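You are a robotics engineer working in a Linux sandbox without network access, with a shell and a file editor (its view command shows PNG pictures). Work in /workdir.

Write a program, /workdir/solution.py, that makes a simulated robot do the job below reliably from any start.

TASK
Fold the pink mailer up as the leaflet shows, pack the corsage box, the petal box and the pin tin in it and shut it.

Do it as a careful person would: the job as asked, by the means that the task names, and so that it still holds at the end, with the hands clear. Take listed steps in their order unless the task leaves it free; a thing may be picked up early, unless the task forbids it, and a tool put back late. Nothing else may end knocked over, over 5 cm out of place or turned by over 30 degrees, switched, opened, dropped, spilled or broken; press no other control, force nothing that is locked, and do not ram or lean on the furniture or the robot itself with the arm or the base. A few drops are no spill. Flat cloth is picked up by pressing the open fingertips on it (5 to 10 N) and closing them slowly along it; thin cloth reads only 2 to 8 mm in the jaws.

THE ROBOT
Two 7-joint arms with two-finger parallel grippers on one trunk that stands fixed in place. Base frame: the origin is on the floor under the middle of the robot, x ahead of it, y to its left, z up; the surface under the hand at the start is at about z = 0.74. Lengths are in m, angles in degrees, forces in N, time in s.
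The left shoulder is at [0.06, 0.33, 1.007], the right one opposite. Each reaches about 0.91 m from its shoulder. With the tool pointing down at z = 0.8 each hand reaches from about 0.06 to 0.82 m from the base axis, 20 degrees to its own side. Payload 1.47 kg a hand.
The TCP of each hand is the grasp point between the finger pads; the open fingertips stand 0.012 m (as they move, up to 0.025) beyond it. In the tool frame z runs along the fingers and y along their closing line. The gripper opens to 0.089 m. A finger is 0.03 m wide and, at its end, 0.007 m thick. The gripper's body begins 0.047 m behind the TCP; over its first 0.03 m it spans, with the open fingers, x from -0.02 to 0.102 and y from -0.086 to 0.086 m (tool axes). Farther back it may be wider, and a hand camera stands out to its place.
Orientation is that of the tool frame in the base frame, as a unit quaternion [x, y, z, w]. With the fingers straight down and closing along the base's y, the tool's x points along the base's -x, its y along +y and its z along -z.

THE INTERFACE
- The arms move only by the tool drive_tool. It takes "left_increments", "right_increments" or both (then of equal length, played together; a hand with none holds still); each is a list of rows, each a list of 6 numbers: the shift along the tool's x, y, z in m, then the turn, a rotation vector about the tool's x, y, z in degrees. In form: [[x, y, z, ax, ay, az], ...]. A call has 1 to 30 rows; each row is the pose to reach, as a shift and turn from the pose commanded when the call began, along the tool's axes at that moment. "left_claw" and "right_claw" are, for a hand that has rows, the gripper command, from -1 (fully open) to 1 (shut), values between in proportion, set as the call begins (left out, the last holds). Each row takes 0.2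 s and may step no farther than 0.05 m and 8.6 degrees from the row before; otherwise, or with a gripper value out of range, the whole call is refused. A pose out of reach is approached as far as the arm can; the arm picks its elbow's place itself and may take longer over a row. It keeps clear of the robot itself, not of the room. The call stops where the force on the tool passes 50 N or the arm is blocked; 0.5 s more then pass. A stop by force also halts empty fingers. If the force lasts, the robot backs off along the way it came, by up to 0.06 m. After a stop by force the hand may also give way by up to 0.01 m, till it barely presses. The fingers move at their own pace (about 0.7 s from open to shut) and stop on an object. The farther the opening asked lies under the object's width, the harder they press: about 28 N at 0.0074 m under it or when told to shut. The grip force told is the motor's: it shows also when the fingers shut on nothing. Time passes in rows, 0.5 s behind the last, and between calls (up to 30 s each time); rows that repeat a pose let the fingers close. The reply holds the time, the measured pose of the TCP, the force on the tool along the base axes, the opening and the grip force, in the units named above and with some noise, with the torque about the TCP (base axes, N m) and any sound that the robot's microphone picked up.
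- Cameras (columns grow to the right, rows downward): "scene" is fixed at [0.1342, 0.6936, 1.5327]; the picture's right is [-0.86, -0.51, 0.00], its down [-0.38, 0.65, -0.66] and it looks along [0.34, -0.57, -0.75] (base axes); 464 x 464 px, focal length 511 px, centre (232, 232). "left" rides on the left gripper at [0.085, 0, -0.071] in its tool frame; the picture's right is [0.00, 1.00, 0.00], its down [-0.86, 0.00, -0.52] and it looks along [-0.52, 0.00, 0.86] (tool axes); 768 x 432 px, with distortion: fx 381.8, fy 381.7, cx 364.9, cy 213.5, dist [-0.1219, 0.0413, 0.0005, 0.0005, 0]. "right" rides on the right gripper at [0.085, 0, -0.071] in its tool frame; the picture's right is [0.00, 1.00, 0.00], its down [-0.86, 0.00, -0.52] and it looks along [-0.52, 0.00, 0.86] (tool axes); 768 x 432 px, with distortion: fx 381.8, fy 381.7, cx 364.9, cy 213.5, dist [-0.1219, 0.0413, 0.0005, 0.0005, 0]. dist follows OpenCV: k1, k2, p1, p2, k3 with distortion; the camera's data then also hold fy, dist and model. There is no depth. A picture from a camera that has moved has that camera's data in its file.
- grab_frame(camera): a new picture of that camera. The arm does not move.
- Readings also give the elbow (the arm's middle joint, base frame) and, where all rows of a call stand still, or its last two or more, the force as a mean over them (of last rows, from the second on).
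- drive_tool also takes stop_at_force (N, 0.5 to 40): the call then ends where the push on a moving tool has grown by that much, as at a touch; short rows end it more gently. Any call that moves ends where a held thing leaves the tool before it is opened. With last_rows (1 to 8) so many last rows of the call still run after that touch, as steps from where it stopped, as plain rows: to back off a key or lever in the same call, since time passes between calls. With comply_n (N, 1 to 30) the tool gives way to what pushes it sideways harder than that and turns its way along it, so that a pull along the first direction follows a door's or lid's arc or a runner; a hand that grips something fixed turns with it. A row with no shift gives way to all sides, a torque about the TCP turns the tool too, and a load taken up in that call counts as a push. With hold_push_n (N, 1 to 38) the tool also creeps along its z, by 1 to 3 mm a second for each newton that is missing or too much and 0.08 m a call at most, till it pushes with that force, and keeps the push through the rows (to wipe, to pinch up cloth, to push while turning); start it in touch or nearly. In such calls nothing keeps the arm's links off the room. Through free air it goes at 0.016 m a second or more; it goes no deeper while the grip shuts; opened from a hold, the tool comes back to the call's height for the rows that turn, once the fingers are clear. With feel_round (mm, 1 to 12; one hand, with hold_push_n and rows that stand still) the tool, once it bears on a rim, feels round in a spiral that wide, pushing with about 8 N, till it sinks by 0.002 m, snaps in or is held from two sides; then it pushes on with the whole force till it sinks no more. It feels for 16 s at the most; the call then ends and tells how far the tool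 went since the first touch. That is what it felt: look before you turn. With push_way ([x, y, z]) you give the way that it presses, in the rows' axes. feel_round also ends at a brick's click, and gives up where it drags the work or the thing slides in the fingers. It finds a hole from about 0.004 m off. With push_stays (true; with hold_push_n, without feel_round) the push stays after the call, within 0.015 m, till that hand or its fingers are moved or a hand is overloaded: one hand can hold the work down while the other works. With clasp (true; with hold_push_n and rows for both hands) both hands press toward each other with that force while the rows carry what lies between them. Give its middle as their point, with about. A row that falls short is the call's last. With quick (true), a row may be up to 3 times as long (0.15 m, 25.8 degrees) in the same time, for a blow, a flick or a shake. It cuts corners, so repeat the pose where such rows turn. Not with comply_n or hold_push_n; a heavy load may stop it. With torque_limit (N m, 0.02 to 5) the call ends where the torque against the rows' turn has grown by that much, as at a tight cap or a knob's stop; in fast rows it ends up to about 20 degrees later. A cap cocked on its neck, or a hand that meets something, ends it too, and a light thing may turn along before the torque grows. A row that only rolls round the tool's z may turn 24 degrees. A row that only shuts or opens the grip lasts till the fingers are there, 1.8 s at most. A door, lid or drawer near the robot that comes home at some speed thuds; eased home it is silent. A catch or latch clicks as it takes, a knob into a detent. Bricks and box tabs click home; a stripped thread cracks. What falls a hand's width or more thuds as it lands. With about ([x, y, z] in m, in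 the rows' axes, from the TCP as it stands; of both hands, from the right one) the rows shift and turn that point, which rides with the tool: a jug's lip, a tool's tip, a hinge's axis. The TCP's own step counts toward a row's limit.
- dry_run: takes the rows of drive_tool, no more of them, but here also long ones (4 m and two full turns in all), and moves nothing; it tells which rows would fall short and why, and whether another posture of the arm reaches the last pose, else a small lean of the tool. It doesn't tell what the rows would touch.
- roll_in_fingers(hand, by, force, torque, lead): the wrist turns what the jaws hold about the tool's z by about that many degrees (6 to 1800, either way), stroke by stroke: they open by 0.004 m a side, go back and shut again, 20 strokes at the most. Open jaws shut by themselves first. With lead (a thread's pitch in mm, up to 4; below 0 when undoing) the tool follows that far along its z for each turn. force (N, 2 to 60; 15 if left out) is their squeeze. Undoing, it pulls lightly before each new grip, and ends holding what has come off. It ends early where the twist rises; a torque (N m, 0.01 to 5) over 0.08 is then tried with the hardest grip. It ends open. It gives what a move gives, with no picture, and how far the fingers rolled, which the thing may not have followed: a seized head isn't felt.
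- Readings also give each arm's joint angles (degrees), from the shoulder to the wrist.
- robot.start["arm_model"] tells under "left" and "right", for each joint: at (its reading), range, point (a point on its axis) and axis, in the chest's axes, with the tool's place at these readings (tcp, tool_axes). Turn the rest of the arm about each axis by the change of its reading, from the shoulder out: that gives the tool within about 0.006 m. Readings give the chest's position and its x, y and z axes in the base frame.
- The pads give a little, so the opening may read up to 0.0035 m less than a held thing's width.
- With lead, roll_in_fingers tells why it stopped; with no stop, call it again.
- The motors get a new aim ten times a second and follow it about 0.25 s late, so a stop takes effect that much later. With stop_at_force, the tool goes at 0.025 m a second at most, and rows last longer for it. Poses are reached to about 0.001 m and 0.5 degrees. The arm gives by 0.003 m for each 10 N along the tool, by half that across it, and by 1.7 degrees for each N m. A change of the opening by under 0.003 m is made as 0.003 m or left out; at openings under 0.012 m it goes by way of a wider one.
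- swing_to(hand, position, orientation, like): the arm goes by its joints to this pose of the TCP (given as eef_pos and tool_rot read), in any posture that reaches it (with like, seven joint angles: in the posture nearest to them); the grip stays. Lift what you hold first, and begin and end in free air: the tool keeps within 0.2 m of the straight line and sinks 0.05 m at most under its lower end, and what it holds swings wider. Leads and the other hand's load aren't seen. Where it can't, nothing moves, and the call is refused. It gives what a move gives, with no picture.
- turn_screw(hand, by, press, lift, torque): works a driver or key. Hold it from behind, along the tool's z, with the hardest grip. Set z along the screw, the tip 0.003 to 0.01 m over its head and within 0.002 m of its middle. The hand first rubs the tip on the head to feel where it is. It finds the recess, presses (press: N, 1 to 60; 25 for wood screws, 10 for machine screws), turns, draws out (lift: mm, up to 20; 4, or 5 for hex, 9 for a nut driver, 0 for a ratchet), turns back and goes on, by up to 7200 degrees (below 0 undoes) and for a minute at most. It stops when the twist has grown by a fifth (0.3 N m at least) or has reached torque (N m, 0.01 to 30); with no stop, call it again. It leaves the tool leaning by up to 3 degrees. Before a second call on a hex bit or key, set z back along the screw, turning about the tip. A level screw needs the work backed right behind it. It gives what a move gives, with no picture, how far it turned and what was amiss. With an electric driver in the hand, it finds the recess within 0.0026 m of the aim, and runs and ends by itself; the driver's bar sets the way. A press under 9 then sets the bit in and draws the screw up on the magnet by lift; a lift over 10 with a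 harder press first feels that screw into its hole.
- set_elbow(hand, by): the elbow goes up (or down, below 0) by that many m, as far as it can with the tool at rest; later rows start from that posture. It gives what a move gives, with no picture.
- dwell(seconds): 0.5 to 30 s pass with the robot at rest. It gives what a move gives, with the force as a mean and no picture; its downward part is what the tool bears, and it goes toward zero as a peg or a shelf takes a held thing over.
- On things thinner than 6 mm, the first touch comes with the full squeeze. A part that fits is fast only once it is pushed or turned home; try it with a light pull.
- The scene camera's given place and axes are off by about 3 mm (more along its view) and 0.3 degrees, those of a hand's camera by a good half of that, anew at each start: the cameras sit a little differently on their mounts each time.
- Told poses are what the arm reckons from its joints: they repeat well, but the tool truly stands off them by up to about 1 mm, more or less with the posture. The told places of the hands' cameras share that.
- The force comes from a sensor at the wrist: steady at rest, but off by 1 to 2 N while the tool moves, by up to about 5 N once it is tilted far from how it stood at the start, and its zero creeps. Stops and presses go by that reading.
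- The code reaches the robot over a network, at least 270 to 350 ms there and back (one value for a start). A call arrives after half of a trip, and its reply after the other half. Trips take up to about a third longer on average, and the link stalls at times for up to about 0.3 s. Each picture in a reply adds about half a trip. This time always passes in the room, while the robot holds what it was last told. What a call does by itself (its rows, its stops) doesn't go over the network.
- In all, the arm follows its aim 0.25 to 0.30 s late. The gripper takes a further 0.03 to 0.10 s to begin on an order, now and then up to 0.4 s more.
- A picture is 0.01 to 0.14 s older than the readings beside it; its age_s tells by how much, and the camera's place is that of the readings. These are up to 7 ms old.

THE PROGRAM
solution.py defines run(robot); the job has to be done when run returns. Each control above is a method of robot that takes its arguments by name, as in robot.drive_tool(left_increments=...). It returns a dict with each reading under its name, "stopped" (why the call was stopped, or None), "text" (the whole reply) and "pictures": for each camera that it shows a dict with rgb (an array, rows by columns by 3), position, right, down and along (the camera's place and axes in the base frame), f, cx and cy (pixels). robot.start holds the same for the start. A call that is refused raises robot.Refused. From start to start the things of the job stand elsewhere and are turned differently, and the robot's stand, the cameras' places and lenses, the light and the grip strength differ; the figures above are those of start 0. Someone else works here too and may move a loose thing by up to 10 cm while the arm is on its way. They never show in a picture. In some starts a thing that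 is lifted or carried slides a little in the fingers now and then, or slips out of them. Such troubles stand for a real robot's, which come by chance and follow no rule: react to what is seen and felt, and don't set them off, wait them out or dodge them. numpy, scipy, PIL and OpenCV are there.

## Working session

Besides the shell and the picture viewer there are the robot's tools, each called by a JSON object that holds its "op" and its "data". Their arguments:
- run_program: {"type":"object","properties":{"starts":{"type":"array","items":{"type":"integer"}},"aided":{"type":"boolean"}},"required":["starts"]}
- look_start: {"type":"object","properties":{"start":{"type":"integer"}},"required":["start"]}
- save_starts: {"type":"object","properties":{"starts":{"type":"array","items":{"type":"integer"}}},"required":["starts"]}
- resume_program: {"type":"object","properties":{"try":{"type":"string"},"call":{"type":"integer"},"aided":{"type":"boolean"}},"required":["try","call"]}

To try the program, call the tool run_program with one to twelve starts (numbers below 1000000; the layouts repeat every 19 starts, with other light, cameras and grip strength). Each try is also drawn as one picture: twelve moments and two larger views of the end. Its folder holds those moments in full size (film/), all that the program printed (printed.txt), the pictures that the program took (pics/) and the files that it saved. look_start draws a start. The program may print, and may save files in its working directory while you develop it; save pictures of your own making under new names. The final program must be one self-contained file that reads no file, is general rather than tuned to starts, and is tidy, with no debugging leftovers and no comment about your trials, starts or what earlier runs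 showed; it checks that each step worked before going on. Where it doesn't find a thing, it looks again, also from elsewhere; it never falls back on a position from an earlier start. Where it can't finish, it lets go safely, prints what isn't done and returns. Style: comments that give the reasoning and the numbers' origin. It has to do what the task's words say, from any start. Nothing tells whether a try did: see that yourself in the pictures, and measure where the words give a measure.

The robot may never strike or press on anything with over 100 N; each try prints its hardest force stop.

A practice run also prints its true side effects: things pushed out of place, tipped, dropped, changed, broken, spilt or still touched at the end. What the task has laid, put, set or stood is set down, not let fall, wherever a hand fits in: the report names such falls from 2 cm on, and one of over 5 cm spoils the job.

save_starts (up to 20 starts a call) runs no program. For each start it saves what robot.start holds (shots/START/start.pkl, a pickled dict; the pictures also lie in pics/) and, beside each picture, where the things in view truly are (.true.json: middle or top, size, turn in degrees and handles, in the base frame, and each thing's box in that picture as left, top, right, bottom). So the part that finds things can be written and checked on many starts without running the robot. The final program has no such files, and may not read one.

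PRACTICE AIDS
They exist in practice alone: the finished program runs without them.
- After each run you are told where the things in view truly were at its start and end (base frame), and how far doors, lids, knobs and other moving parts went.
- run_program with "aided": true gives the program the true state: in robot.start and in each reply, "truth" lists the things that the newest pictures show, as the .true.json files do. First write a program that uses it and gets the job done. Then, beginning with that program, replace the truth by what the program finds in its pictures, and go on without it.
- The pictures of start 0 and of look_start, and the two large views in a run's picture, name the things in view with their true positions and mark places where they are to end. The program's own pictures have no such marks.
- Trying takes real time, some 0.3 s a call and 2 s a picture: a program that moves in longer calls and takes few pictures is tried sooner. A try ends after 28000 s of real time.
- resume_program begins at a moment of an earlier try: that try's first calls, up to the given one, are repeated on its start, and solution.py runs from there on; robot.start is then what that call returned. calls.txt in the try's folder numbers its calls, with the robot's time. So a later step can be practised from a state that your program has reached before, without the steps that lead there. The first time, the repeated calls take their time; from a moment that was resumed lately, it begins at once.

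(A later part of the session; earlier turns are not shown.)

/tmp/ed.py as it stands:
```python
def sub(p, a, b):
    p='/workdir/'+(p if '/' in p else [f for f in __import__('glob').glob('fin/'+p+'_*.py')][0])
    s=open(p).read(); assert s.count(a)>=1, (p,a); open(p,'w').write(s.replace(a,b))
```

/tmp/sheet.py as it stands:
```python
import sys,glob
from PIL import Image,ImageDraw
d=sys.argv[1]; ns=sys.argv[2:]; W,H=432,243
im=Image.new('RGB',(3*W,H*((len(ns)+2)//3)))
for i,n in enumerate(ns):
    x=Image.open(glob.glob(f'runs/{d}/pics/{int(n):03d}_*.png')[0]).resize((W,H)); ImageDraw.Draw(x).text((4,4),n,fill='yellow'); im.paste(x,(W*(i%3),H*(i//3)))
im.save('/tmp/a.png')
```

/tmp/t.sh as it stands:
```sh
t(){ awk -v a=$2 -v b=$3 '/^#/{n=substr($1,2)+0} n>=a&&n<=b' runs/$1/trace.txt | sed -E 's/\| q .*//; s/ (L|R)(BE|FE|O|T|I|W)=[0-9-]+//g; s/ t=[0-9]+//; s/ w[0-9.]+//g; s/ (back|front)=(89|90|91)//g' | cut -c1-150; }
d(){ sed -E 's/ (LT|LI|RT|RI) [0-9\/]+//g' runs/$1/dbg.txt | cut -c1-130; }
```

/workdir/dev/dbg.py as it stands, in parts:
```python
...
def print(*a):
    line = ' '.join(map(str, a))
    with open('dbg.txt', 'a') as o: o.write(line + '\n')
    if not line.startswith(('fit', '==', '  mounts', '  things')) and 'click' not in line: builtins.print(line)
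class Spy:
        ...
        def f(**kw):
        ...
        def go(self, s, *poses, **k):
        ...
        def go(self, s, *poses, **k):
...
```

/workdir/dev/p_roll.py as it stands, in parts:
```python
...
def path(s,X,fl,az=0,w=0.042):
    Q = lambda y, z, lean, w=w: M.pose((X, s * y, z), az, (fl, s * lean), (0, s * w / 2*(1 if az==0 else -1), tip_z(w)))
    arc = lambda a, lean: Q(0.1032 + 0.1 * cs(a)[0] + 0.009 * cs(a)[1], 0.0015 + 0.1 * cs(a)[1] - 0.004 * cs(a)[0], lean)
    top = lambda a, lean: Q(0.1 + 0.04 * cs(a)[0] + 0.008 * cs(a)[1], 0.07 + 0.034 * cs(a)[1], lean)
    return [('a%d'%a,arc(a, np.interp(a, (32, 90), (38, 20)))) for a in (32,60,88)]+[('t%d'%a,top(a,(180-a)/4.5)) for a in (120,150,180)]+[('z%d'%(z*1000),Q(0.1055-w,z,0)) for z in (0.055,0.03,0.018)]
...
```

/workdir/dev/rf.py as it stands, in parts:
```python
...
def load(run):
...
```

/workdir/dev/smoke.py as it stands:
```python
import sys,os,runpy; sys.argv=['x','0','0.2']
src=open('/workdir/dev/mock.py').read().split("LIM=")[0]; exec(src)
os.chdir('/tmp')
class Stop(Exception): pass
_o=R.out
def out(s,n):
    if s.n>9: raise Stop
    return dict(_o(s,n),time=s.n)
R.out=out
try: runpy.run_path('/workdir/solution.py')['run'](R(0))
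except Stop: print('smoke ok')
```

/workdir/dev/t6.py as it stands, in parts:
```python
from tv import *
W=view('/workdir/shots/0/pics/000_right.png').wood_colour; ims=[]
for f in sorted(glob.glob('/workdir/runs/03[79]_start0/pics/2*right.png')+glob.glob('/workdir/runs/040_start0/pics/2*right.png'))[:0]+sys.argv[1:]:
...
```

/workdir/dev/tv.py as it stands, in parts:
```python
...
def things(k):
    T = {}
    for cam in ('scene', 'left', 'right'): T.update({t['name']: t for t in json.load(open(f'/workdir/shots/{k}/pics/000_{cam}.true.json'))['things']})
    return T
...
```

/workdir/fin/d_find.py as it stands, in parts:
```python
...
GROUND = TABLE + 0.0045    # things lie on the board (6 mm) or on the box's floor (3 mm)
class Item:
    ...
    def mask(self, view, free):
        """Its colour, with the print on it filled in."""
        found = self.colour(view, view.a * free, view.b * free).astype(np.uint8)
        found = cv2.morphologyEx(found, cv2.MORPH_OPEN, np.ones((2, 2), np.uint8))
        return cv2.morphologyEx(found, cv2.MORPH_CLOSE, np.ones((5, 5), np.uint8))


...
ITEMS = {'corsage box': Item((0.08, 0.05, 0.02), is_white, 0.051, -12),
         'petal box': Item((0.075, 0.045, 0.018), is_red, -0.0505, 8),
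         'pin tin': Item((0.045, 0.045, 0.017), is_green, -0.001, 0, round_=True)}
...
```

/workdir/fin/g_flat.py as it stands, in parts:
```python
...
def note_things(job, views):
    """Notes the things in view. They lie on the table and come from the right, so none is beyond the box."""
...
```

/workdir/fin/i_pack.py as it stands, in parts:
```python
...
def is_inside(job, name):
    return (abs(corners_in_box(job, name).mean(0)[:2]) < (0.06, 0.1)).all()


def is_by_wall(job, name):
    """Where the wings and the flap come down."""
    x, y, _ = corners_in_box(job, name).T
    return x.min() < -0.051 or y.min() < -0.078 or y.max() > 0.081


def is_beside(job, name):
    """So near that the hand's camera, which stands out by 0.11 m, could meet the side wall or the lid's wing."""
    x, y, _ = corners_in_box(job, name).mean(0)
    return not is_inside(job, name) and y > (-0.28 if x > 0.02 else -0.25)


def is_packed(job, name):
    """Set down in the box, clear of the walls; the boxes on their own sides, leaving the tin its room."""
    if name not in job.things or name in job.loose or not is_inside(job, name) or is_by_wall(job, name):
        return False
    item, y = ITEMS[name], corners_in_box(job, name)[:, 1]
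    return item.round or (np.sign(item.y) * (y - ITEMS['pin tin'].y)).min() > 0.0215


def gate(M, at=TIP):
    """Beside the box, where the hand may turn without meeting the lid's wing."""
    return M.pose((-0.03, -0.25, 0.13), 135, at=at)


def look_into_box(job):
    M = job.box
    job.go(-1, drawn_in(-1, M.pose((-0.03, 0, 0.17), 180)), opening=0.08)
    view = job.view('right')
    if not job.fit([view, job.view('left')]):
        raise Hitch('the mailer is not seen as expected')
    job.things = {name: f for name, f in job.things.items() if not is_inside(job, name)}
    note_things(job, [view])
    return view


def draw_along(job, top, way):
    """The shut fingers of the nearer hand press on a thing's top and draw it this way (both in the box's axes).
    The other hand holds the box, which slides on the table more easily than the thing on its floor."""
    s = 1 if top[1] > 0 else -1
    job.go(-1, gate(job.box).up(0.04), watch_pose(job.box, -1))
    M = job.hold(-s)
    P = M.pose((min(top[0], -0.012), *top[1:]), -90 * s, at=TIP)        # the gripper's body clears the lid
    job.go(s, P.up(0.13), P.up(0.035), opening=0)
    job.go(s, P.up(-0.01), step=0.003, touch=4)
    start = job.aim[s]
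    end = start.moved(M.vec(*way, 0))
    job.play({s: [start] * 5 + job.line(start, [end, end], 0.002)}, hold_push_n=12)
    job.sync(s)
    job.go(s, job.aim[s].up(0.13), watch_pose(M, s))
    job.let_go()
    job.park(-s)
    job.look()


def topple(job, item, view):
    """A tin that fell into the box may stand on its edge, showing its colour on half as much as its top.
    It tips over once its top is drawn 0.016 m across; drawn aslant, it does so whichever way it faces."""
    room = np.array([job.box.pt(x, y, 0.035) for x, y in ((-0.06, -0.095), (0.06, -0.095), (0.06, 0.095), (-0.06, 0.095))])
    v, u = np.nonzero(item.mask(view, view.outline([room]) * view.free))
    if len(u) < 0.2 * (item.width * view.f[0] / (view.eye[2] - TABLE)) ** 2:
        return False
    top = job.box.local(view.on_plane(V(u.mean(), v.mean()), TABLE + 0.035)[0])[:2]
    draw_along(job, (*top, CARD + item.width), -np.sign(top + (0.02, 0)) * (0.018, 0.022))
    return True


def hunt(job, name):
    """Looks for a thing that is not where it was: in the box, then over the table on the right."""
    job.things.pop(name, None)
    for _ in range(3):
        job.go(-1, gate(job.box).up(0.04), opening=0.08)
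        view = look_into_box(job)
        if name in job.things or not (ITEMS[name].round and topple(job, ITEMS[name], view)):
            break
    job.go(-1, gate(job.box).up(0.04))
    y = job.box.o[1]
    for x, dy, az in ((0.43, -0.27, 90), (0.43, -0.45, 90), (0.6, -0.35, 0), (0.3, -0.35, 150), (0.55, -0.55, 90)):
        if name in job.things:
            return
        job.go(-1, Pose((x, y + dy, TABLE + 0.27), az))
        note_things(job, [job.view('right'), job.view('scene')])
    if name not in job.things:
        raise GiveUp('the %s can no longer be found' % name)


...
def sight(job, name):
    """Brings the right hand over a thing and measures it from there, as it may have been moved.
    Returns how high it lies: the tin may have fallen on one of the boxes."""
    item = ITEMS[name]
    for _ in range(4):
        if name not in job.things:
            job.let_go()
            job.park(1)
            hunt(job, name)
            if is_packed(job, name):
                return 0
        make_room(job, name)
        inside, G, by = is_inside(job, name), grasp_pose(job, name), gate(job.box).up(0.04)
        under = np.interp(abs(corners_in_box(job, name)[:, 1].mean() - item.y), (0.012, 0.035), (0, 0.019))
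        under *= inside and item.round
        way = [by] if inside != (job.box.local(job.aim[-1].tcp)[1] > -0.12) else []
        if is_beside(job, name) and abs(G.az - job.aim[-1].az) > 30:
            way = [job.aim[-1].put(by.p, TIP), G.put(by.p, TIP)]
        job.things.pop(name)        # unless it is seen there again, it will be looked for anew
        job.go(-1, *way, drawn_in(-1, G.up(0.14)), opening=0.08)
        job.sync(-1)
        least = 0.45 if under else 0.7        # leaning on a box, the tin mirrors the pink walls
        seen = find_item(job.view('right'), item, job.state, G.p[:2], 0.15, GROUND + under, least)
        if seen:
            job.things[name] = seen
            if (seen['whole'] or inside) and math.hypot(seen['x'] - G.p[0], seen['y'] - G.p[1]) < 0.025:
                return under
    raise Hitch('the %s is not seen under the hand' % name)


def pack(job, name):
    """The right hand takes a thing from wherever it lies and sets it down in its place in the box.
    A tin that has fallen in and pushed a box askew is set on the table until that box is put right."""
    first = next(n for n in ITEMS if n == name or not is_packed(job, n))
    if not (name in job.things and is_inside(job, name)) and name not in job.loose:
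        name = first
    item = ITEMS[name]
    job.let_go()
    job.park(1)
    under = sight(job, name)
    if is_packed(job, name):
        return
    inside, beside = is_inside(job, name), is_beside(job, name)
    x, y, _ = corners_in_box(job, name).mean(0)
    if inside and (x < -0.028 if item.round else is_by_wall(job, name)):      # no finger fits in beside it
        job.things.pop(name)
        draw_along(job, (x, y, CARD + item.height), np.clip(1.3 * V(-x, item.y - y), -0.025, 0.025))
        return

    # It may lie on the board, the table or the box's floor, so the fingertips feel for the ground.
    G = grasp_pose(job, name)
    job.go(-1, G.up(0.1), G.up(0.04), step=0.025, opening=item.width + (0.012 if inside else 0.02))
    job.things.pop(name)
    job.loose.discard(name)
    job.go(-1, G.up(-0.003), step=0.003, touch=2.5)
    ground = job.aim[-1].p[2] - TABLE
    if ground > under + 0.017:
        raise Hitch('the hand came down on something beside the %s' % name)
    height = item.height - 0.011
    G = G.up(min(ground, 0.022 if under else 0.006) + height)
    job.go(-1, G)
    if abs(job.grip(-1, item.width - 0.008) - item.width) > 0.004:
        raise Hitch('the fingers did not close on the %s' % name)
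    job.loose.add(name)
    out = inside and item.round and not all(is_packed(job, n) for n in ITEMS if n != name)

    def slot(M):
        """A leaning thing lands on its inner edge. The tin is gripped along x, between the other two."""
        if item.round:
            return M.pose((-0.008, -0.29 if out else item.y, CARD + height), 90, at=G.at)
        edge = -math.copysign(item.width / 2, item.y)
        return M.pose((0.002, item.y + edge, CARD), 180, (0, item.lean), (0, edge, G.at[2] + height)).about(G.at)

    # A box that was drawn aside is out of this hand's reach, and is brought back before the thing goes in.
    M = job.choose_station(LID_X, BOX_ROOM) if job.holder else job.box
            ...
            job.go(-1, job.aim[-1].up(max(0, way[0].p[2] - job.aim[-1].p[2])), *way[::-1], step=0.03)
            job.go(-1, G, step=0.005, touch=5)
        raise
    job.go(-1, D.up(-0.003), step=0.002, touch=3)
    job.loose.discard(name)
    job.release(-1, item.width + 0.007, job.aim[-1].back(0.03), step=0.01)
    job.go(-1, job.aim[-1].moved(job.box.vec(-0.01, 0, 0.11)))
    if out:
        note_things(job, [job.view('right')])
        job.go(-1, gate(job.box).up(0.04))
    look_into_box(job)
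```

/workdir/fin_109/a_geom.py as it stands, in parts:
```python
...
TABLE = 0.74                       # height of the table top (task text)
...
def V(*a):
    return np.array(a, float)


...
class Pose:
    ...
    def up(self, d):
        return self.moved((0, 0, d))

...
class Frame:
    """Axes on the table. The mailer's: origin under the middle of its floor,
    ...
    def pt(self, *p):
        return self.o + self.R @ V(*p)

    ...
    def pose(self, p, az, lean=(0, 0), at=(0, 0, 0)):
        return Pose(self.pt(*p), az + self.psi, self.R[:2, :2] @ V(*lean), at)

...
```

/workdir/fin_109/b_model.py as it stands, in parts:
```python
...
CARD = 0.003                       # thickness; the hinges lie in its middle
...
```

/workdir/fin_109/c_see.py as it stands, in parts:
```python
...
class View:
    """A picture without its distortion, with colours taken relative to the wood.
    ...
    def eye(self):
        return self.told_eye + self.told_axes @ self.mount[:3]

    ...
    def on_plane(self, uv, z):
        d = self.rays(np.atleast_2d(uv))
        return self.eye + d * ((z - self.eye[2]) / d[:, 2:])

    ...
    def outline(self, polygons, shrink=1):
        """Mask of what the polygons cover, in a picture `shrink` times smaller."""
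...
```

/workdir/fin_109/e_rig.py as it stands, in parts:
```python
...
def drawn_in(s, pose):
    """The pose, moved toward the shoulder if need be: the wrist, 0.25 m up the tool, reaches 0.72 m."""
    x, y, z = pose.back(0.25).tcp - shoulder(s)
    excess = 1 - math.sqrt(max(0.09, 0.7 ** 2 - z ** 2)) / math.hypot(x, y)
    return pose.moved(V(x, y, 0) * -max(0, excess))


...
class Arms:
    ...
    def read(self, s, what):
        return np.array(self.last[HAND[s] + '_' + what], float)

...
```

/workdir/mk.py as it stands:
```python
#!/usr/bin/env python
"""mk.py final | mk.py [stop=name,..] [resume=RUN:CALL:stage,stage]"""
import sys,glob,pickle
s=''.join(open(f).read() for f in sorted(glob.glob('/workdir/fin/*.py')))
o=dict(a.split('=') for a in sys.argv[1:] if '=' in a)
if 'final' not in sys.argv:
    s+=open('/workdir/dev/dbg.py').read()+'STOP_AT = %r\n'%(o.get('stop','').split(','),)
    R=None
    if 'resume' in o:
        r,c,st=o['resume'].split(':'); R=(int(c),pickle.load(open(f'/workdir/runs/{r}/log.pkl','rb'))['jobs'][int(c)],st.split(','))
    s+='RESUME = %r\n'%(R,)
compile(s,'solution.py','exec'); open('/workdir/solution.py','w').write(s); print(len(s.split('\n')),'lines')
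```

{"op": "resume_program", "data": {"try": "100_start147", "call": 266, "aided": true}}

```text
start 147: the program ran to its end; ended at 728 s after 107 calls; force stops 0; side effects: order pins was dropped, not set down; pin tin was let fall 9 cm into its place; picture: runs/116_start147/film.png
truly, at the start (base frame, m): pink mailer middle [0.524, 0.228, 0.741], turned -78.0 degrees; corsage box middle [0.531, -0.099, 0.756], turned -46.0 degrees; pink mailer inside top [0.528, 0.229, 0.743], turned -78.0 degrees; petal box middle [0.47, -0.159, 0.755], turned -46.0 degrees; pin tin middle [0.409, -0.218, 0.754], turned -46.0 degrees; pink mailer front wall middle [0.434, 0.208, 0.741], turned to 0.0 degrees (shut 90.0, open 0.0); order board middle [0.47, -0.159, 0.743], turned -46.0 degrees; pink mailer right front ear middle [0.462, 0.084, 0.741], turned to -0.0 degrees (shut 90.0, open 0.0); pink mailer left front ear middle [0.407, 0.333, 0.741], turned to -0.0 degrees (shut 90.0, open 0.0); pink mailer right outer wall middle [0.553, 0.096, 0.741], turned to 0.0 degrees (shut 90.0, open 0.0); pink mailer right wall top middle [0.56, 0.062, 0.741], turned to 0.0 degrees (shut 90.0, open 0.0); pink mailer left outer wall middle [0.495, 0.36, 0.741], turned to 0.0 degrees (shut 90.0, open 0.0); pink mailer back wall middle [0.615, 0.248, 0.741], turned to -0.0 degrees (shut 90.0, open 0.0); pink mailer right inner wall middle [0.568, 0.028, 0.741], turned to 0.0 degrees (shut 90.0, open 0.0); pink mailer left wall top middle [0.488, 0.394, 0.741], turned to 0.0 degrees (shut 90.0, open 0.0); pink mailer right back ear middle [0.641, 0.123, 0.741], turned to 0.0 degrees (shut 90.0, open 0.0)
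truly, at the end (base frame, m): pink mailer middle [0.454, 0.2, 0.741], turned -91.0 degrees; corsage box middle [0.457, 0.25, 0.753], turned -1.0 degrees; pink mailer inside top [0.458, 0.2, 0.743], turned -91.0 degrees; petal box middle [0.456, 0.166, 0.752], turned -13.0 degrees; pin tin middle [0.416, 0.139, 0.762], turned -15.0 degrees; pink mailer left lid wing middle [0.523, 0.314, 0.865], turned to 6.7 degrees (shut 90.0, open 0.0); pink mailer left wall top middle [0.455, 0.3, 0.804], turned to 92.9 degrees (shut 90.0, open 0.0); pink mailer left outer wall middle [0.455, 0.303, 0.773], turned to 89.6 degrees (shut 90.0, open 0.0); pink mailer left inner wall middle [0.455, 0.296, 0.773], turned to 86.4 degrees (shut 90.0, open 0.0); pink mailer tuck flap middle [0.537, 0.199, 0.951], turned to 0.2 degrees (shut 90.0, open 0.0); pink mailer lid middle [0.524, 0.199, 0.864], turned to -8.0 degrees (shut 90.0, open 0.0); pink mailer front wall middle [0.392, 0.2, 0.773], turned to 90.1 degrees (shut 90.0, open 0.0); pink mailer back wall middle [0.515, 0.199, 0.773], turned to 89.6 degrees (shut 90.0, open 0.0); order board middle [0.47, -0.159, 0.743], turned -46.0 degrees; pink mailer right wall top middle [0.453, 0.1, 0.804], turned to 91.5 degrees (shut 90.0, open 0.0); pink mailer right lid wing middle [0.523, 0.084, 0.865], turned to 0.1 degrees (shut 90.0, open 0.0)
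truly, parts that move: pink mailer front wall turns from 90 (shut) to 0 (open) degrees: 0 at the start, 0 to 90.3 on the way, 90.1 at the end; pink mailer right front ear turns from 90 (shut) to 0 (open) degrees: -0 at the start, -0 to 89.5 on the way, 89.5 at the end; pink mailer left front ear turns from 90 (shut) to 0 (open) degrees: -0 at the start, -0 to 89.5 on the way, 89.5 at the end; pink mailer right outer wall turns from 90 (shut) to 0 (open) degrees: 0 at the start, 0 to 89.6 on the way, 89.6 at the end; pink mailer right wall top turns from 90 (shut) to 0 (open) degrees: 0 at the start, 0 to 92.7 on the way, 91.5 at the end; pink mailer left outer wall turns from 90 (shut) to 0 (open) degrees: 0 at the start, 0 to 89.6 on the way, 89.6 at the end; pink mailer back wall turns from 90 (shut) to 0 (open) degrees: -0 at the start, -0 to 89.6 on the way, 89.6 at the end; pink mailer right inner wall turns from 90 (shut) to 0 (open) degrees: 0 at the start, 0 to 87.8 on the way, 87.8 at the end
packing the pin tin: dropped for the test; looking again
packing the pin tin: trying again
Stopped the pin tin can no longer be found
```

```bash
cd /workdir && . /tmp/t.sh; d 116_start147 | grep -v '^fit' | sed -E 's/np.float64//g; s/([0-9]\.[0-9]{3})[0-9]+/\1/g' | head -20; t 116_start147 298 360 | cut -c1-100 | grep draw_along; ls runs/116_start147/pics | grep right.png | tr '\n' ' ' | sed 's/_right.png//g'
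```

```text
== pack('pin tin',) #266 t=0
== DROPPED pin tin [-17. -77.  26.] (-4.0, 87)
packing the pin tin: dropped for the test; looking again
packing the pin tin: trying again
== pack('pin tin',) #291 t=574
== hunt('pin tin',) #293 t=579
== draw_along(((-0.018), (-0.078), 0.048), array([-0.018,  0.022])) #297 t=584
== draw_along(((-0.030), (-0.055), 0.048), array([0.018, 0.022])) #318 t=625
== draw_along(((-0.016), (-0.054), 0.048), array([-0.018,  0.022])) #340 t=669
Stopped the pin tin can no longer be found
#298 draw_along:1543 | l [-20, 240, 211] F[-3, 0, 1] | r [-21, -239, 210] F[0, 0, 0] | lid=-7 
#306 draw_along:1546 | l [-62, 56, 52] F[-4, 0, 11] | r [-18, -80, 108] F[1, 0, 0] | lid=-7 
#307 draw_along:1547 | l [-62, 56, 52] F[-2, 0, 1] | r [-17, -79, 73] F[0, 0, 1] | lid=-7 
#308 draw_along:1550 | l [-62, 56, 52] F[-2, 0, 1] | r [-35, -54, 73] F[1, 2, 11] | lid=-7 
#309 draw_along:1552 | l [-62, 56, 52] F[-2, 1, 3] | r [-22, -241, 203] F[1, 0, 0] | lid=-7 
#319 draw_along:1543 | l [-20, 240, 211] F[-3, 0, 1] | r [-24, -239, 211] F[0, 0, 0] | lid=-8 
#327 draw_along:1546 | l [-62, 55, 52] F[-3, 0, 6] | r [-31, -56, 107] F[0, 0, 0] | lid=-8 
#328 draw_along:1547 | l [-62, 55, 52] F[-3, 0, 6] | r [-31, -56, 64] F[0, 0, 3] | lid=-8 
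#329 draw_along:1550 | l [-62, 55, 52] F[-3, 0, 6] | r [-11, -34, 62] F[0, -1, 10] | lid=-8 
#330 draw_along:1552 | l [-61, 56, 52] F[-2, 0, 5] | r [-24, -241, 203] F[1, 0, 0] | lid=-8 
#341 draw_along:1543 | l [-19, 239, 210] F[-2, 0, 0] | r [-25, -238, 211] F[0, 0, 0] | lid=-8 
#349 draw_along:1546 | l [-61, 55, 52] F[-4, -1, 10] | r [-16, -54, 107] F[1, 0, 0] | lid=-8 
#350 draw_along:1547 | l [-61, 55, 52] F[-3, -1, 9] | r [-15, -54, 63] F[0, 0, 2] | lid=-8 
#351 draw_along:1550 | l [-61, 55, 52] F[-3, -1, 9] | r [-29, -34, 62] F[3, -3, 12] | lid=-8 
#352 draw_along:1552 | l [-61, 55, 52] F[-3, -1, 8] | r [-19, -240, 201] F[0, 0, 0] | lid=-8 
315 333 338 343 348 362 365 371 385 389 394 408 411 414 417 420 423 
```

```bash
cd /workdir && python /tmp/sheet.py 116_start147 343 365 389 408 409 410 2>&1 | tail -1 || true; ls runs/116_start147/pics | grep -E '^(36[0-9]|38[0-9]|39[0-9]|40[0-9]).*png' | tr '\n' ' '
```

```text
IndexError: list index out of range
361_left.png 362_right.png 365_right.png 366_left.png 369_left.png 384_left.png 385_right.png 389_right.png 390_left.png 393_left.png 394_right.png 407_left.png 408_right.png 
```

View /tmp/a.png

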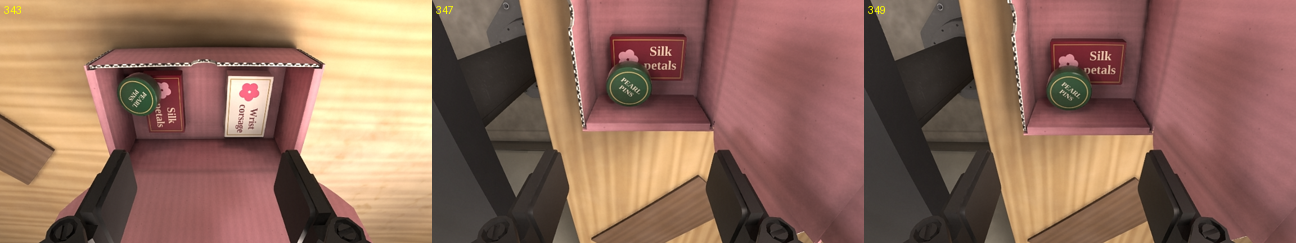

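```bash
cd /workdir && python - <<'E'
exec(open('/tmp/ed.py').read())
s=open('fin/i_pack.py').read()
a=s.index('def topple'); b=s.index('def hunt')
s=s[:a]+s[b:]
open('fin/i_pack.py','w').write(s)
sub('i','''    for _ in range(3):
        job.go(-1, gate(job.box).up(0.04), opening=0.08)
        view = look_into_box(job)
        if name in job.things or not (ITEMS[name].round and topple(job, ITEMS[name], view)):
            break
''','''    job.go(-1, gate(job.box).up(0.04), opening=0.08)
    look_into_box(job)
''')
sub('i','''    note_things(job, [view])
    return view
''','''    note_things(job, [view])
    tin = find_askew(view, ITEMS['pin tin'], job.box)
    if tin:
        job.things.setdefault('pin tin', tin)
''')
open('fin/d_find.py','a').write('''

def find_askew(view, item, M):
    """A tin that has fallen into the box may stand on its edge or lean. It then fits no outline, but still shows
    its colour on about half as much as its top, some 0.035 m above the table."""
    room = np.array([M.pt(0.06 * i, 0.095 * j, 0.035) for i, j in ((1, 1), (1, -1), (-1, -1), (-1, 1))])
    v, u = np.nonzero(item.mask(view, view.outline([room]) * view.free))
    if len(u) < 0.2 * (item.width * view.f[0] / (view.eye[2] - TABLE)) ** 2:
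        return None
    x, y, _ = view.on_plane(V(u.mean(), v.mean()), TABLE + 0.035)[0]
    return {'x': x, 'y': y, 'z': GROUND, 'psi': 0, 'askew': True}
''')
sub('i','''    if name not in job.things or name in job.loose or not is_inside(job, name) or is_by_wall(job, name):
        return False
''','''    if name not in job.things or name in job.loose or 'askew' in job.things[name]:
        return False
    if not is_inside(job, name) or is_by_wall(job, name):
        return False
''')
sub('i','''        job.things.pop(name)        # unless it is seen there again, it will be looked for anew
        job.go(-1, *way, drawn_in(-1, G.up(0.14)), opening=0.08)
''','''        known = job.things.pop(name)        # unless it is seen there again, it will be looked for anew
        job.go(-1, *way, drawn_in(-1, G.up(0.14)), opening=0.08)
        if 'askew' in known:
            job.things[name] = known
            return 0.019
''')
sub('i','''    inside, beside = is_inside(job, name), is_beside(job, name)
''','''    inside, beside, askew = is_inside(job, name), is_beside(job, name), 'askew' in job.things[name]
''')
sub('i','''        draw_along(job, (x, y, CARD + item.height), np.clip(1.3 * V(-x, item.y - y), -0.025, 0.025))
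''','''        top = CARD + (item.width if askew else item.height + under)
        draw_along(job, (x, y, top), np.clip(1.3 * V(-x, item.y - y), -0.025, 0.025))
''')
sub('i','''    height = item.height - 0.011
''','''    height = 0.002 if askew else item.height - 0.011
''')
sub('i','''    out = inside and item.round and not all(is_packed(job, n) for n in ITEMS if n != name)
''','''    out = askew or (inside and item.round and not all(is_packed(job, n) for n in ITEMS if n != name))
''')
sub('i','''        """A leaning thing lands on its inner edge. The tin is gripped along x, between the other two."""
        if item.round:
            return M.pose((-0.008, -0.29 if out else item.y, CARD + height), 90, at=G.at)
''','''        """A leaning thing lands on its inner edge. The tin is gripped along x, between the other two.
        Standing on its edge, it lies down by itself if it is let go at more than 21 degrees."""
        if out:
            return M.pose((-0.02, -0.32, CARD), 90, (0, 30 * askew), G.at)
        if item.round:
            return M.pose((-0.008, item.y, CARD + height), 90, at=G.at)
''')
sub('i','''    A tin that has fallen in and pushed a box askew is set on the table until that box is put right."""''','''    A tin that has fallen in askew, or has pushed a box aside, is laid on the table first."""''')
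sub('i','''    if out:
        note_things(job, [job.view('right')])
        job.go(-1, gate(job.box).up(0.04))
''','''    if out:
        job.go(-1, gate(job.box).up(0.04))
''')
sub('i','job.go(s, P.up(-0.01), step=0.003, touch=4)','job.go(s, P.up(-0.02), step=0.003, touch=4)')
E
python mk.py resume=100_start147:266:drop_pin_-75,pack_things,close_box; awk 'length>125' fin/*.py
```

```text
2113 lines
```

{"op": "resume_program", "data": {"try": "100_start147", "call": 266, "aided": true}}

```text
start 147: the program ran to its end; ended at 855 s after 175 calls; force stops 0; side effects: none; picture: runs/117_start147/film.png
truly, at the start (base frame, m): pink mailer middle [0.524, 0.228, 0.741], turned -78.0 degrees; corsage box middle [0.531, -0.099, 0.756], turned -46.0 degrees; pink mailer inside top [0.528, 0.229, 0.743], turned -78.0 degrees; petal box middle [0.47, -0.159, 0.755], turned -46.0 degrees; pin tin middle [0.409, -0.218, 0.754], turned -46.0 degrees; pink mailer front wall middle [0.434, 0.208, 0.741], turned to 0.0 degrees (shut 90.0, open 0.0); order board middle [0.47, -0.159, 0.743], turned -46.0 degrees; pink mailer right front ear middle [0.462, 0.084, 0.741], turned to -0.0 degrees (shut 90.0, open 0.0); pink mailer left front ear middle [0.407, 0.333, 0.741], turned to -0.0 degrees (shut 90.0, open 0.0); pink mailer right outer wall middle [0.553, 0.096, 0.741], turned to 0.0 degrees (shut 90.0, open 0.0); pink mailer right wall top middle [0.56, 0.062, 0.741], turned to 0.0 degrees (shut 90.0, open 0.0); pink mailer left outer wall middle [0.495, 0.36, 0.741], turned to 0.0 degrees (shut 90.0, open 0.0); pink mailer back wall middle [0.615, 0.248, 0.741], turned to -0.0 degrees (shut 90.0, open 0.0); pink mailer right inner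 wall middle [0.568, 0.028, 0.741], turned to 0.0 degrees (shut 90.0, open 0.0); pink mailer left wall top middle [0.488, 0.394, 0.741], turned to 0.0 degrees (shut 90.0, open 0.0); pink mailer right back ear middle [0.641, 0.123, 0.741], turned to 0.0 degrees (shut 90.0, open 0.0)
truly, at the end (base frame, m): pink mailer left wall top middle [0.442, 0.303, 0.804], turned to 92.8 degrees (shut 90.0, open 0.0); pink mailer left outer wall middle [0.441, 0.306, 0.773], turned to 89.6 degrees (shut 90.0, open 0.0); pink mailer left lid wing middle [0.442, 0.295, 0.779], turned to 89.0 degrees (shut 90.0, open 0.0); pink mailer left inner wall middle [0.442, 0.299, 0.773], turned to 86.5 degrees (shut 90.0, open 0.0); pink mailer right wall top middle [0.445, 0.103, 0.804], turned to 92.2 degrees (shut 90.0, open 0.0); pink mailer lid middle [0.444, 0.203, 0.802], turned to 91.5 degrees (shut 90.0, open 0.0); pink mailer right outer wall middle [0.445, 0.099, 0.773], turned to 89.6 degrees (shut 90.0, open 0.0); pink mailer back wall middle [0.505, 0.204, 0.773], turned to 90.7 degrees (shut 90.0, open 0.0); pink mailer tuck flap middle [0.385, 0.202, 0.772], turned to 88.1 degrees (shut 90.0, open 0.0); pink mailer front wall middle [0.382, 0.202, 0.773], turned to 89.7 degrees (shut 90.0, open 0.0); pink mailer right inner wall middle [0.445, 0.106, 0.773], turned to 87.1 degrees (shut 90.0, open 0.0); pink mailer right lid wing middle [0.446, 0.116, 0.779], turned to 103.2 degrees (shut 90.0, open 0.0); order board middle [0.47, -0.159, 0.743], turned -46.0 degrees
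truly, parts that move: pink mailer front wall turns from 90 (shut) to 0 (open) degrees: 0 at the start, 0 to 89.9 on the way, 89.7 at the end; pink mailer right front ear turns from 90 (shut) to 0 (open) degrees: -0 at the start, -0 to 90 on the way, 89.5 at the end; pink mailer left front ear turns from 90 (shut) to 0 (open) degrees: -0 at the start, -0 to 89.5 on the way, 89.5 at the end; pink mailer right outer wall turns from 90 (shut) to 0 (open) degrees: 0 at the start, 0 to 90.4 on the way, 89.6 at the end; pink mailer right wall top turns from 90 (shut) to 0 (open) degrees: 0 at the start, 0 to 92.7 on the way, 92.2 at the end; pink mailer left outer wall turns from 90 (shut) to 0 (open) degrees: 0 at the start, 0 to 89.6 on the way, 89.6 at the end; pink mailer back wall turns from 90 (shut) to 0 (open) degrees: -0 at the start, -0 to 91.2 on the way, 90.7 at the end; pink mailer right inner wall turns from 90 (shut) to 0 (open) degrees: 0 at the start, 0 to 87.1 on the way, 87.1 at the end
packing the pin tin: dropped for the test; looking again
packing the pin tin: trying again
  #304 pack: stopped in row 4 (right hand): the held thing left the tool; the commanded pose is now the measured one
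packing the pin tin: stopped in row 4 (right hand): the held thing left the tool; the commanded pose is now the measured one; looking again
packing the pin tin: trying again
packing the petal box: the hand came down on something beside the petal box; looking again
packing the petal box: trying again
packing the petal box: the hand came down on something beside the petal box; looking again
packing the petal box: trying again
done
```

```bash
cd /workdir && . /tmp/t.sh; d 117_start147 | grep -v '^fit' | sed -E 's/np.float64//g; s/([0-9]\.[0-9]{3})[0-9]+/\1/g' | head -20; cat > /tmp/ask.py <<'E'
import sys,glob,json,os
from multiprocessing import Pool
exec(''.join(open(f).read() for f in sorted(glob.glob('/workdir/fin/*.py'))))
from PIL import Image
def one(run):
    out=[];wood=None
    for p in sorted(glob.glob(run+'/pics/*right.png')):
        pic=json.load(open(p[:-4]+'.json')); n=int(os.path.basename(p)[:3])
        hit=n>200 and pic['along'][0]>0.45 and abs(pic['position'][2]-0.981)<0.004
        if wood is not None and not hit: continue
        pic['rgb']=np.array(Image.open(p).convert('RGB'))
        v=View(pic,np.zeros(6),wood,[]); wood=v.wood_colour
        if hit:
            M=Frame(pic['position'][0]+0.115,pic['position'][1],0); item=ITEMS['pin tin']
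            room = np.array([M.pt(0.06 * i, 0.095 * j, 0.035) for i, j in ((1, 1), (1, -1), (-1, -1), (-1, 1))])
            out.append(round(item.mask(v, v.outline([room]) * v.free).sum()/(item.width * v.f[0] / (v.eye[2] - TABLE)) ** 2,2))
    return os.path.basename(run)[-3:]+str([float(x) for x in out])
runs=sorted(r for a in sys.argv[1:] for r in glob.glob('/workdir/runs/%s*'%a))
with Pool(2) as P: print(*P.map(one,runs))
E
python /tmp/ask.py 088 099 104
```

```text
== pack('pin tin',) #266 t=0
== DROPPED pin tin [-12. -76.  26.] (-6.0, 87)
packing the pin tin: dropped for the test; looking again
packing the pin tin: trying again
== pack('pin tin',) #291 t=573
== hunt('pin tin',) #293 t=578
  #304 pack: stopped in row 4 (right hand): the held thing left the tool; the commanded pose is now the measured one
packing the pin tin: stopped in row 4 (right hand): the held thing left the tool; the commanded pose is now the measured one; look
packing the pin tin: trying again
== pack('pin tin',) #315 t=610
== hunt('pin tin',) #317 t=616
  things [('cor', [6.0, 49.0], [3.0, 50.0, 13.0]), ('pet', [0.0, -46.0], [0.0, -46.0, 12.0]), ('pin', [-10.0, 1.0], [-10.0, 1.0, 1
== pack('petal box',) #336 t=648
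packing the petal box: the hand came down on something beside the petal box; looking again
packing the petal box: trying again
== pack('petal box',) #352 t=671
== hunt('petal box',) #354 t=676
packing the petal box: the hand came down on something beside the petal box; looking again
packing the petal box: trying again
== pack('petal box',) #374 t=707
120[0.0, 0.0, 0.73] 121[0.0, 0.0, 0.71] 122[0.0, 0.0, 0.68] 123[0.0, 0.0, 0.73] 124[0.0, 0.0, 0.71] 125[0.0, 0.0, 0.79] 126[0.0, 0.0, 0.0, 0.71] 127[0.0, 0.0, 0.68] 128[0.0, 0.0, 0.69] 129[0.0, 0.0, 0.76] 139[0.0, 0.0, 0.68] 140[0.0, 0.0, 0.72] 141[0.0, 0.0, 0.7] 142[0.0, 0.0, 0.7] 143[0.0, 0.0, 0.71] 144[0.0, 0.0, 0.78] 145[0.0, 0.0, 0.71] 146[0.0, 0.0, 0.75] 147[0.0, 0.0] 148[0.0, 0.0, 0.73] 149[0.0, 0.0, 0.69] 150[0.0, 0.0, 0.71] 151[0.0, 0.0, 0.69] 152[0.0, 0.0, 0.7] 153[0.0, 0.0, 0.7] 154[0.0, 0.0, 0.7] 155[0.0, 0.0, 0.0, 0.0, 0.0, 0.0, 0.0, 0.67] 156[0.0, 0.0, 0.7] 157[0.0, 0.0, 0.71]
```

```bash
cd /workdir && python - <<'E'
exec(open('/tmp/ed.py').read())
sub('i','''    return item.round or (np.sign(item.y) * (y - ITEMS['pin tin'].y)).min() > 0.0215''','''    return item.round or is_packed(job, 'pin tin') or (np.sign(item.y) * (y - ITEMS['pin tin'].y)).min() > 0.0215''')
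E
python mk.py resume=100_start147:234:drop_cor_-55,pack_things
```

```text
2113 lines
```

{"op": "resume_program", "data": {"try": "100_start147", "call": 234, "aided": true}}

```text
start 147: the program ran to its end; ended at 617 s after 80 calls; force stops 0; side effects: none; picture: runs/118_start147/film.png
truly, at the start (base frame, m): pink mailer middle [0.524, 0.228, 0.741], turned -78.0 degrees; corsage box middle [0.531, -0.099, 0.756], turned -46.0 degrees; pink mailer inside top [0.528, 0.229, 0.743], turned -78.0 degrees; petal box middle [0.47, -0.159, 0.755], turned -46.0 degrees; pin tin middle [0.409, -0.218, 0.754], turned -46.0 degrees; pink mailer front wall middle [0.434, 0.208, 0.741], turned to 0.0 degrees (shut 90.0, open 0.0); order board middle [0.47, -0.159, 0.743], turned -46.0 degrees; pink mailer right front ear middle [0.462, 0.084, 0.741], turned to -0.0 degrees (shut 90.0, open 0.0); pink mailer left front ear middle [0.407, 0.333, 0.741], turned to -0.0 degrees (shut 90.0, open 0.0); pink mailer right outer wall middle [0.553, 0.096, 0.741], turned to 0.0 degrees (shut 90.0, open 0.0); pink mailer right wall top middle [0.56, 0.062, 0.741], turned to 0.0 degrees (shut 90.0, open 0.0); pink mailer left outer wall middle [0.495, 0.36, 0.741], turned to 0.0 degrees (shut 90.0, open 0.0); pink mailer back wall middle [0.615, 0.248, 0.741], turned to -0.0 degrees (shut 90.0, open 0.0); pink mailer right inner wall middle [0.568, 0.028, 0.741], turned to 0.0 degrees (shut 90.0, open 0.0); pink mailer left wall top middle [0.488, 0.394, 0.741], turned to 0.0 degrees (shut 90.0, open 0.0); pink mailer right back ear middle [0.641, 0.123, 0.741], turned to 0.0 degrees (shut 90.0, open 0.0)
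truly, at the end (base frame, m): pink mailer middle [0.445, 0.2, 0.741], turned -90.0 degrees; corsage box middle [0.448, 0.254, 0.753], turned 0.0 degrees; pink mailer inside top [0.449, 0.2, 0.743], turned -90.0 degrees; petal box middle [0.448, 0.151, 0.752], turned 0.0 degrees; pin tin middle [0.436, 0.201, 0.751], turned -45.0 degrees; pink mailer lid middle [0.518, 0.2, 0.864], turned to -9.1 degrees (shut 90.0, open 0.0); pink mailer tuck flap middle [0.533, 0.2, 0.95], turned to 0.2 degrees (shut 90.0, open 0.0); pink mailer front wall middle [0.383, 0.2, 0.773], turned to 89.7 degrees (shut 90.0, open 0.0); pink mailer left wall top middle [0.445, 0.3, 0.804], turned to 93.0 degrees (shut 90.0, open 0.0); pink mailer right wall top middle [0.445, 0.1, 0.804], turned to 92.7 degrees (shut 90.0, open 0.0); pink mailer left lid wing middle [0.515, 0.315, 0.865], turned to 6.8 degrees (shut 90.0, open 0.0); pink mailer right lid wing middle [0.518, 0.085, 0.865], turned to 0.1 degrees (shut 90.0, open 0.0); pink mailer back wall middle [0.507, 0.2, 0.773], turned to 89.1 degrees (shut 90.0, open 0.0); pink mailer left inner wall middle [0.445, 0.296, 0.773], turned to 86.4 degrees (shut 90.0, open 0.0); pink mailer left front ear middle [0.411, 0.3, 0.772], turned to 89.5 degrees (shut 90.0, open 0.0); pink mailer right inner wall middle [0.445, 0.103, 0.773], turned to 86.7 degrees (shut 90.0, open 0.0)
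truly, parts that move: pink mailer front wall turns from 90 (shut) to 0 (open) degrees: 0 at the start, 0 to 89.9 on the way, 89.7 at the end; pink mailer right front ear turns from 90 (shut) to 0 (open) degrees: -0 at the start, -0 to 89.5 on the way, 89.5 at the end; pink mailer left front ear turns from 90 (shut) to 0 (open) degrees: -0 at the start, -0 to 89.5 on the way, 89.5 at the end; pink mailer right outer wall turns from 90 (shut) to 0 (open) degrees: 0 at the start, 0 to 89.6 on the way, 89.6 at the end; pink mailer right wall top turns from 90 (shut) to 0 (open) degrees: 0 at the start, 0 to 92.7 on the way, 92.7 at the end; pink mailer left outer wall turns from 90 (shut) to 0 (open) degrees: 0 at the start, 0 to 89.6 on the way, 89.6 at the end; pink mailer back wall turns from 90 (shut) to 0 (open) degrees: -0 at the start, -0 to 89.3 on the way, 89.1 at the end; pink mailer right inner wall turns from 90 (shut) to 0 (open) degrees: 0 at the start, 0 to 86.7 on the way, 86.7 at the end
  #245 pack: heard: thud
packing the corsage box: dropped for the test; looking again
packing the corsage box: trying again
done
```

```bash
cd /workdir && python mk.py final && python dev/smoke.py; awk 'length>125' solution.py; python -m pyflakes solution.py 2>/dev/null | head; cp solution.py solution_119.py; cp -r fin fin_119
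```

```text
1994 lines
Stopped: the blank or the table's edge was not found. Not done: finding the things, folding the mailer, packing, shutting the mailer.
```

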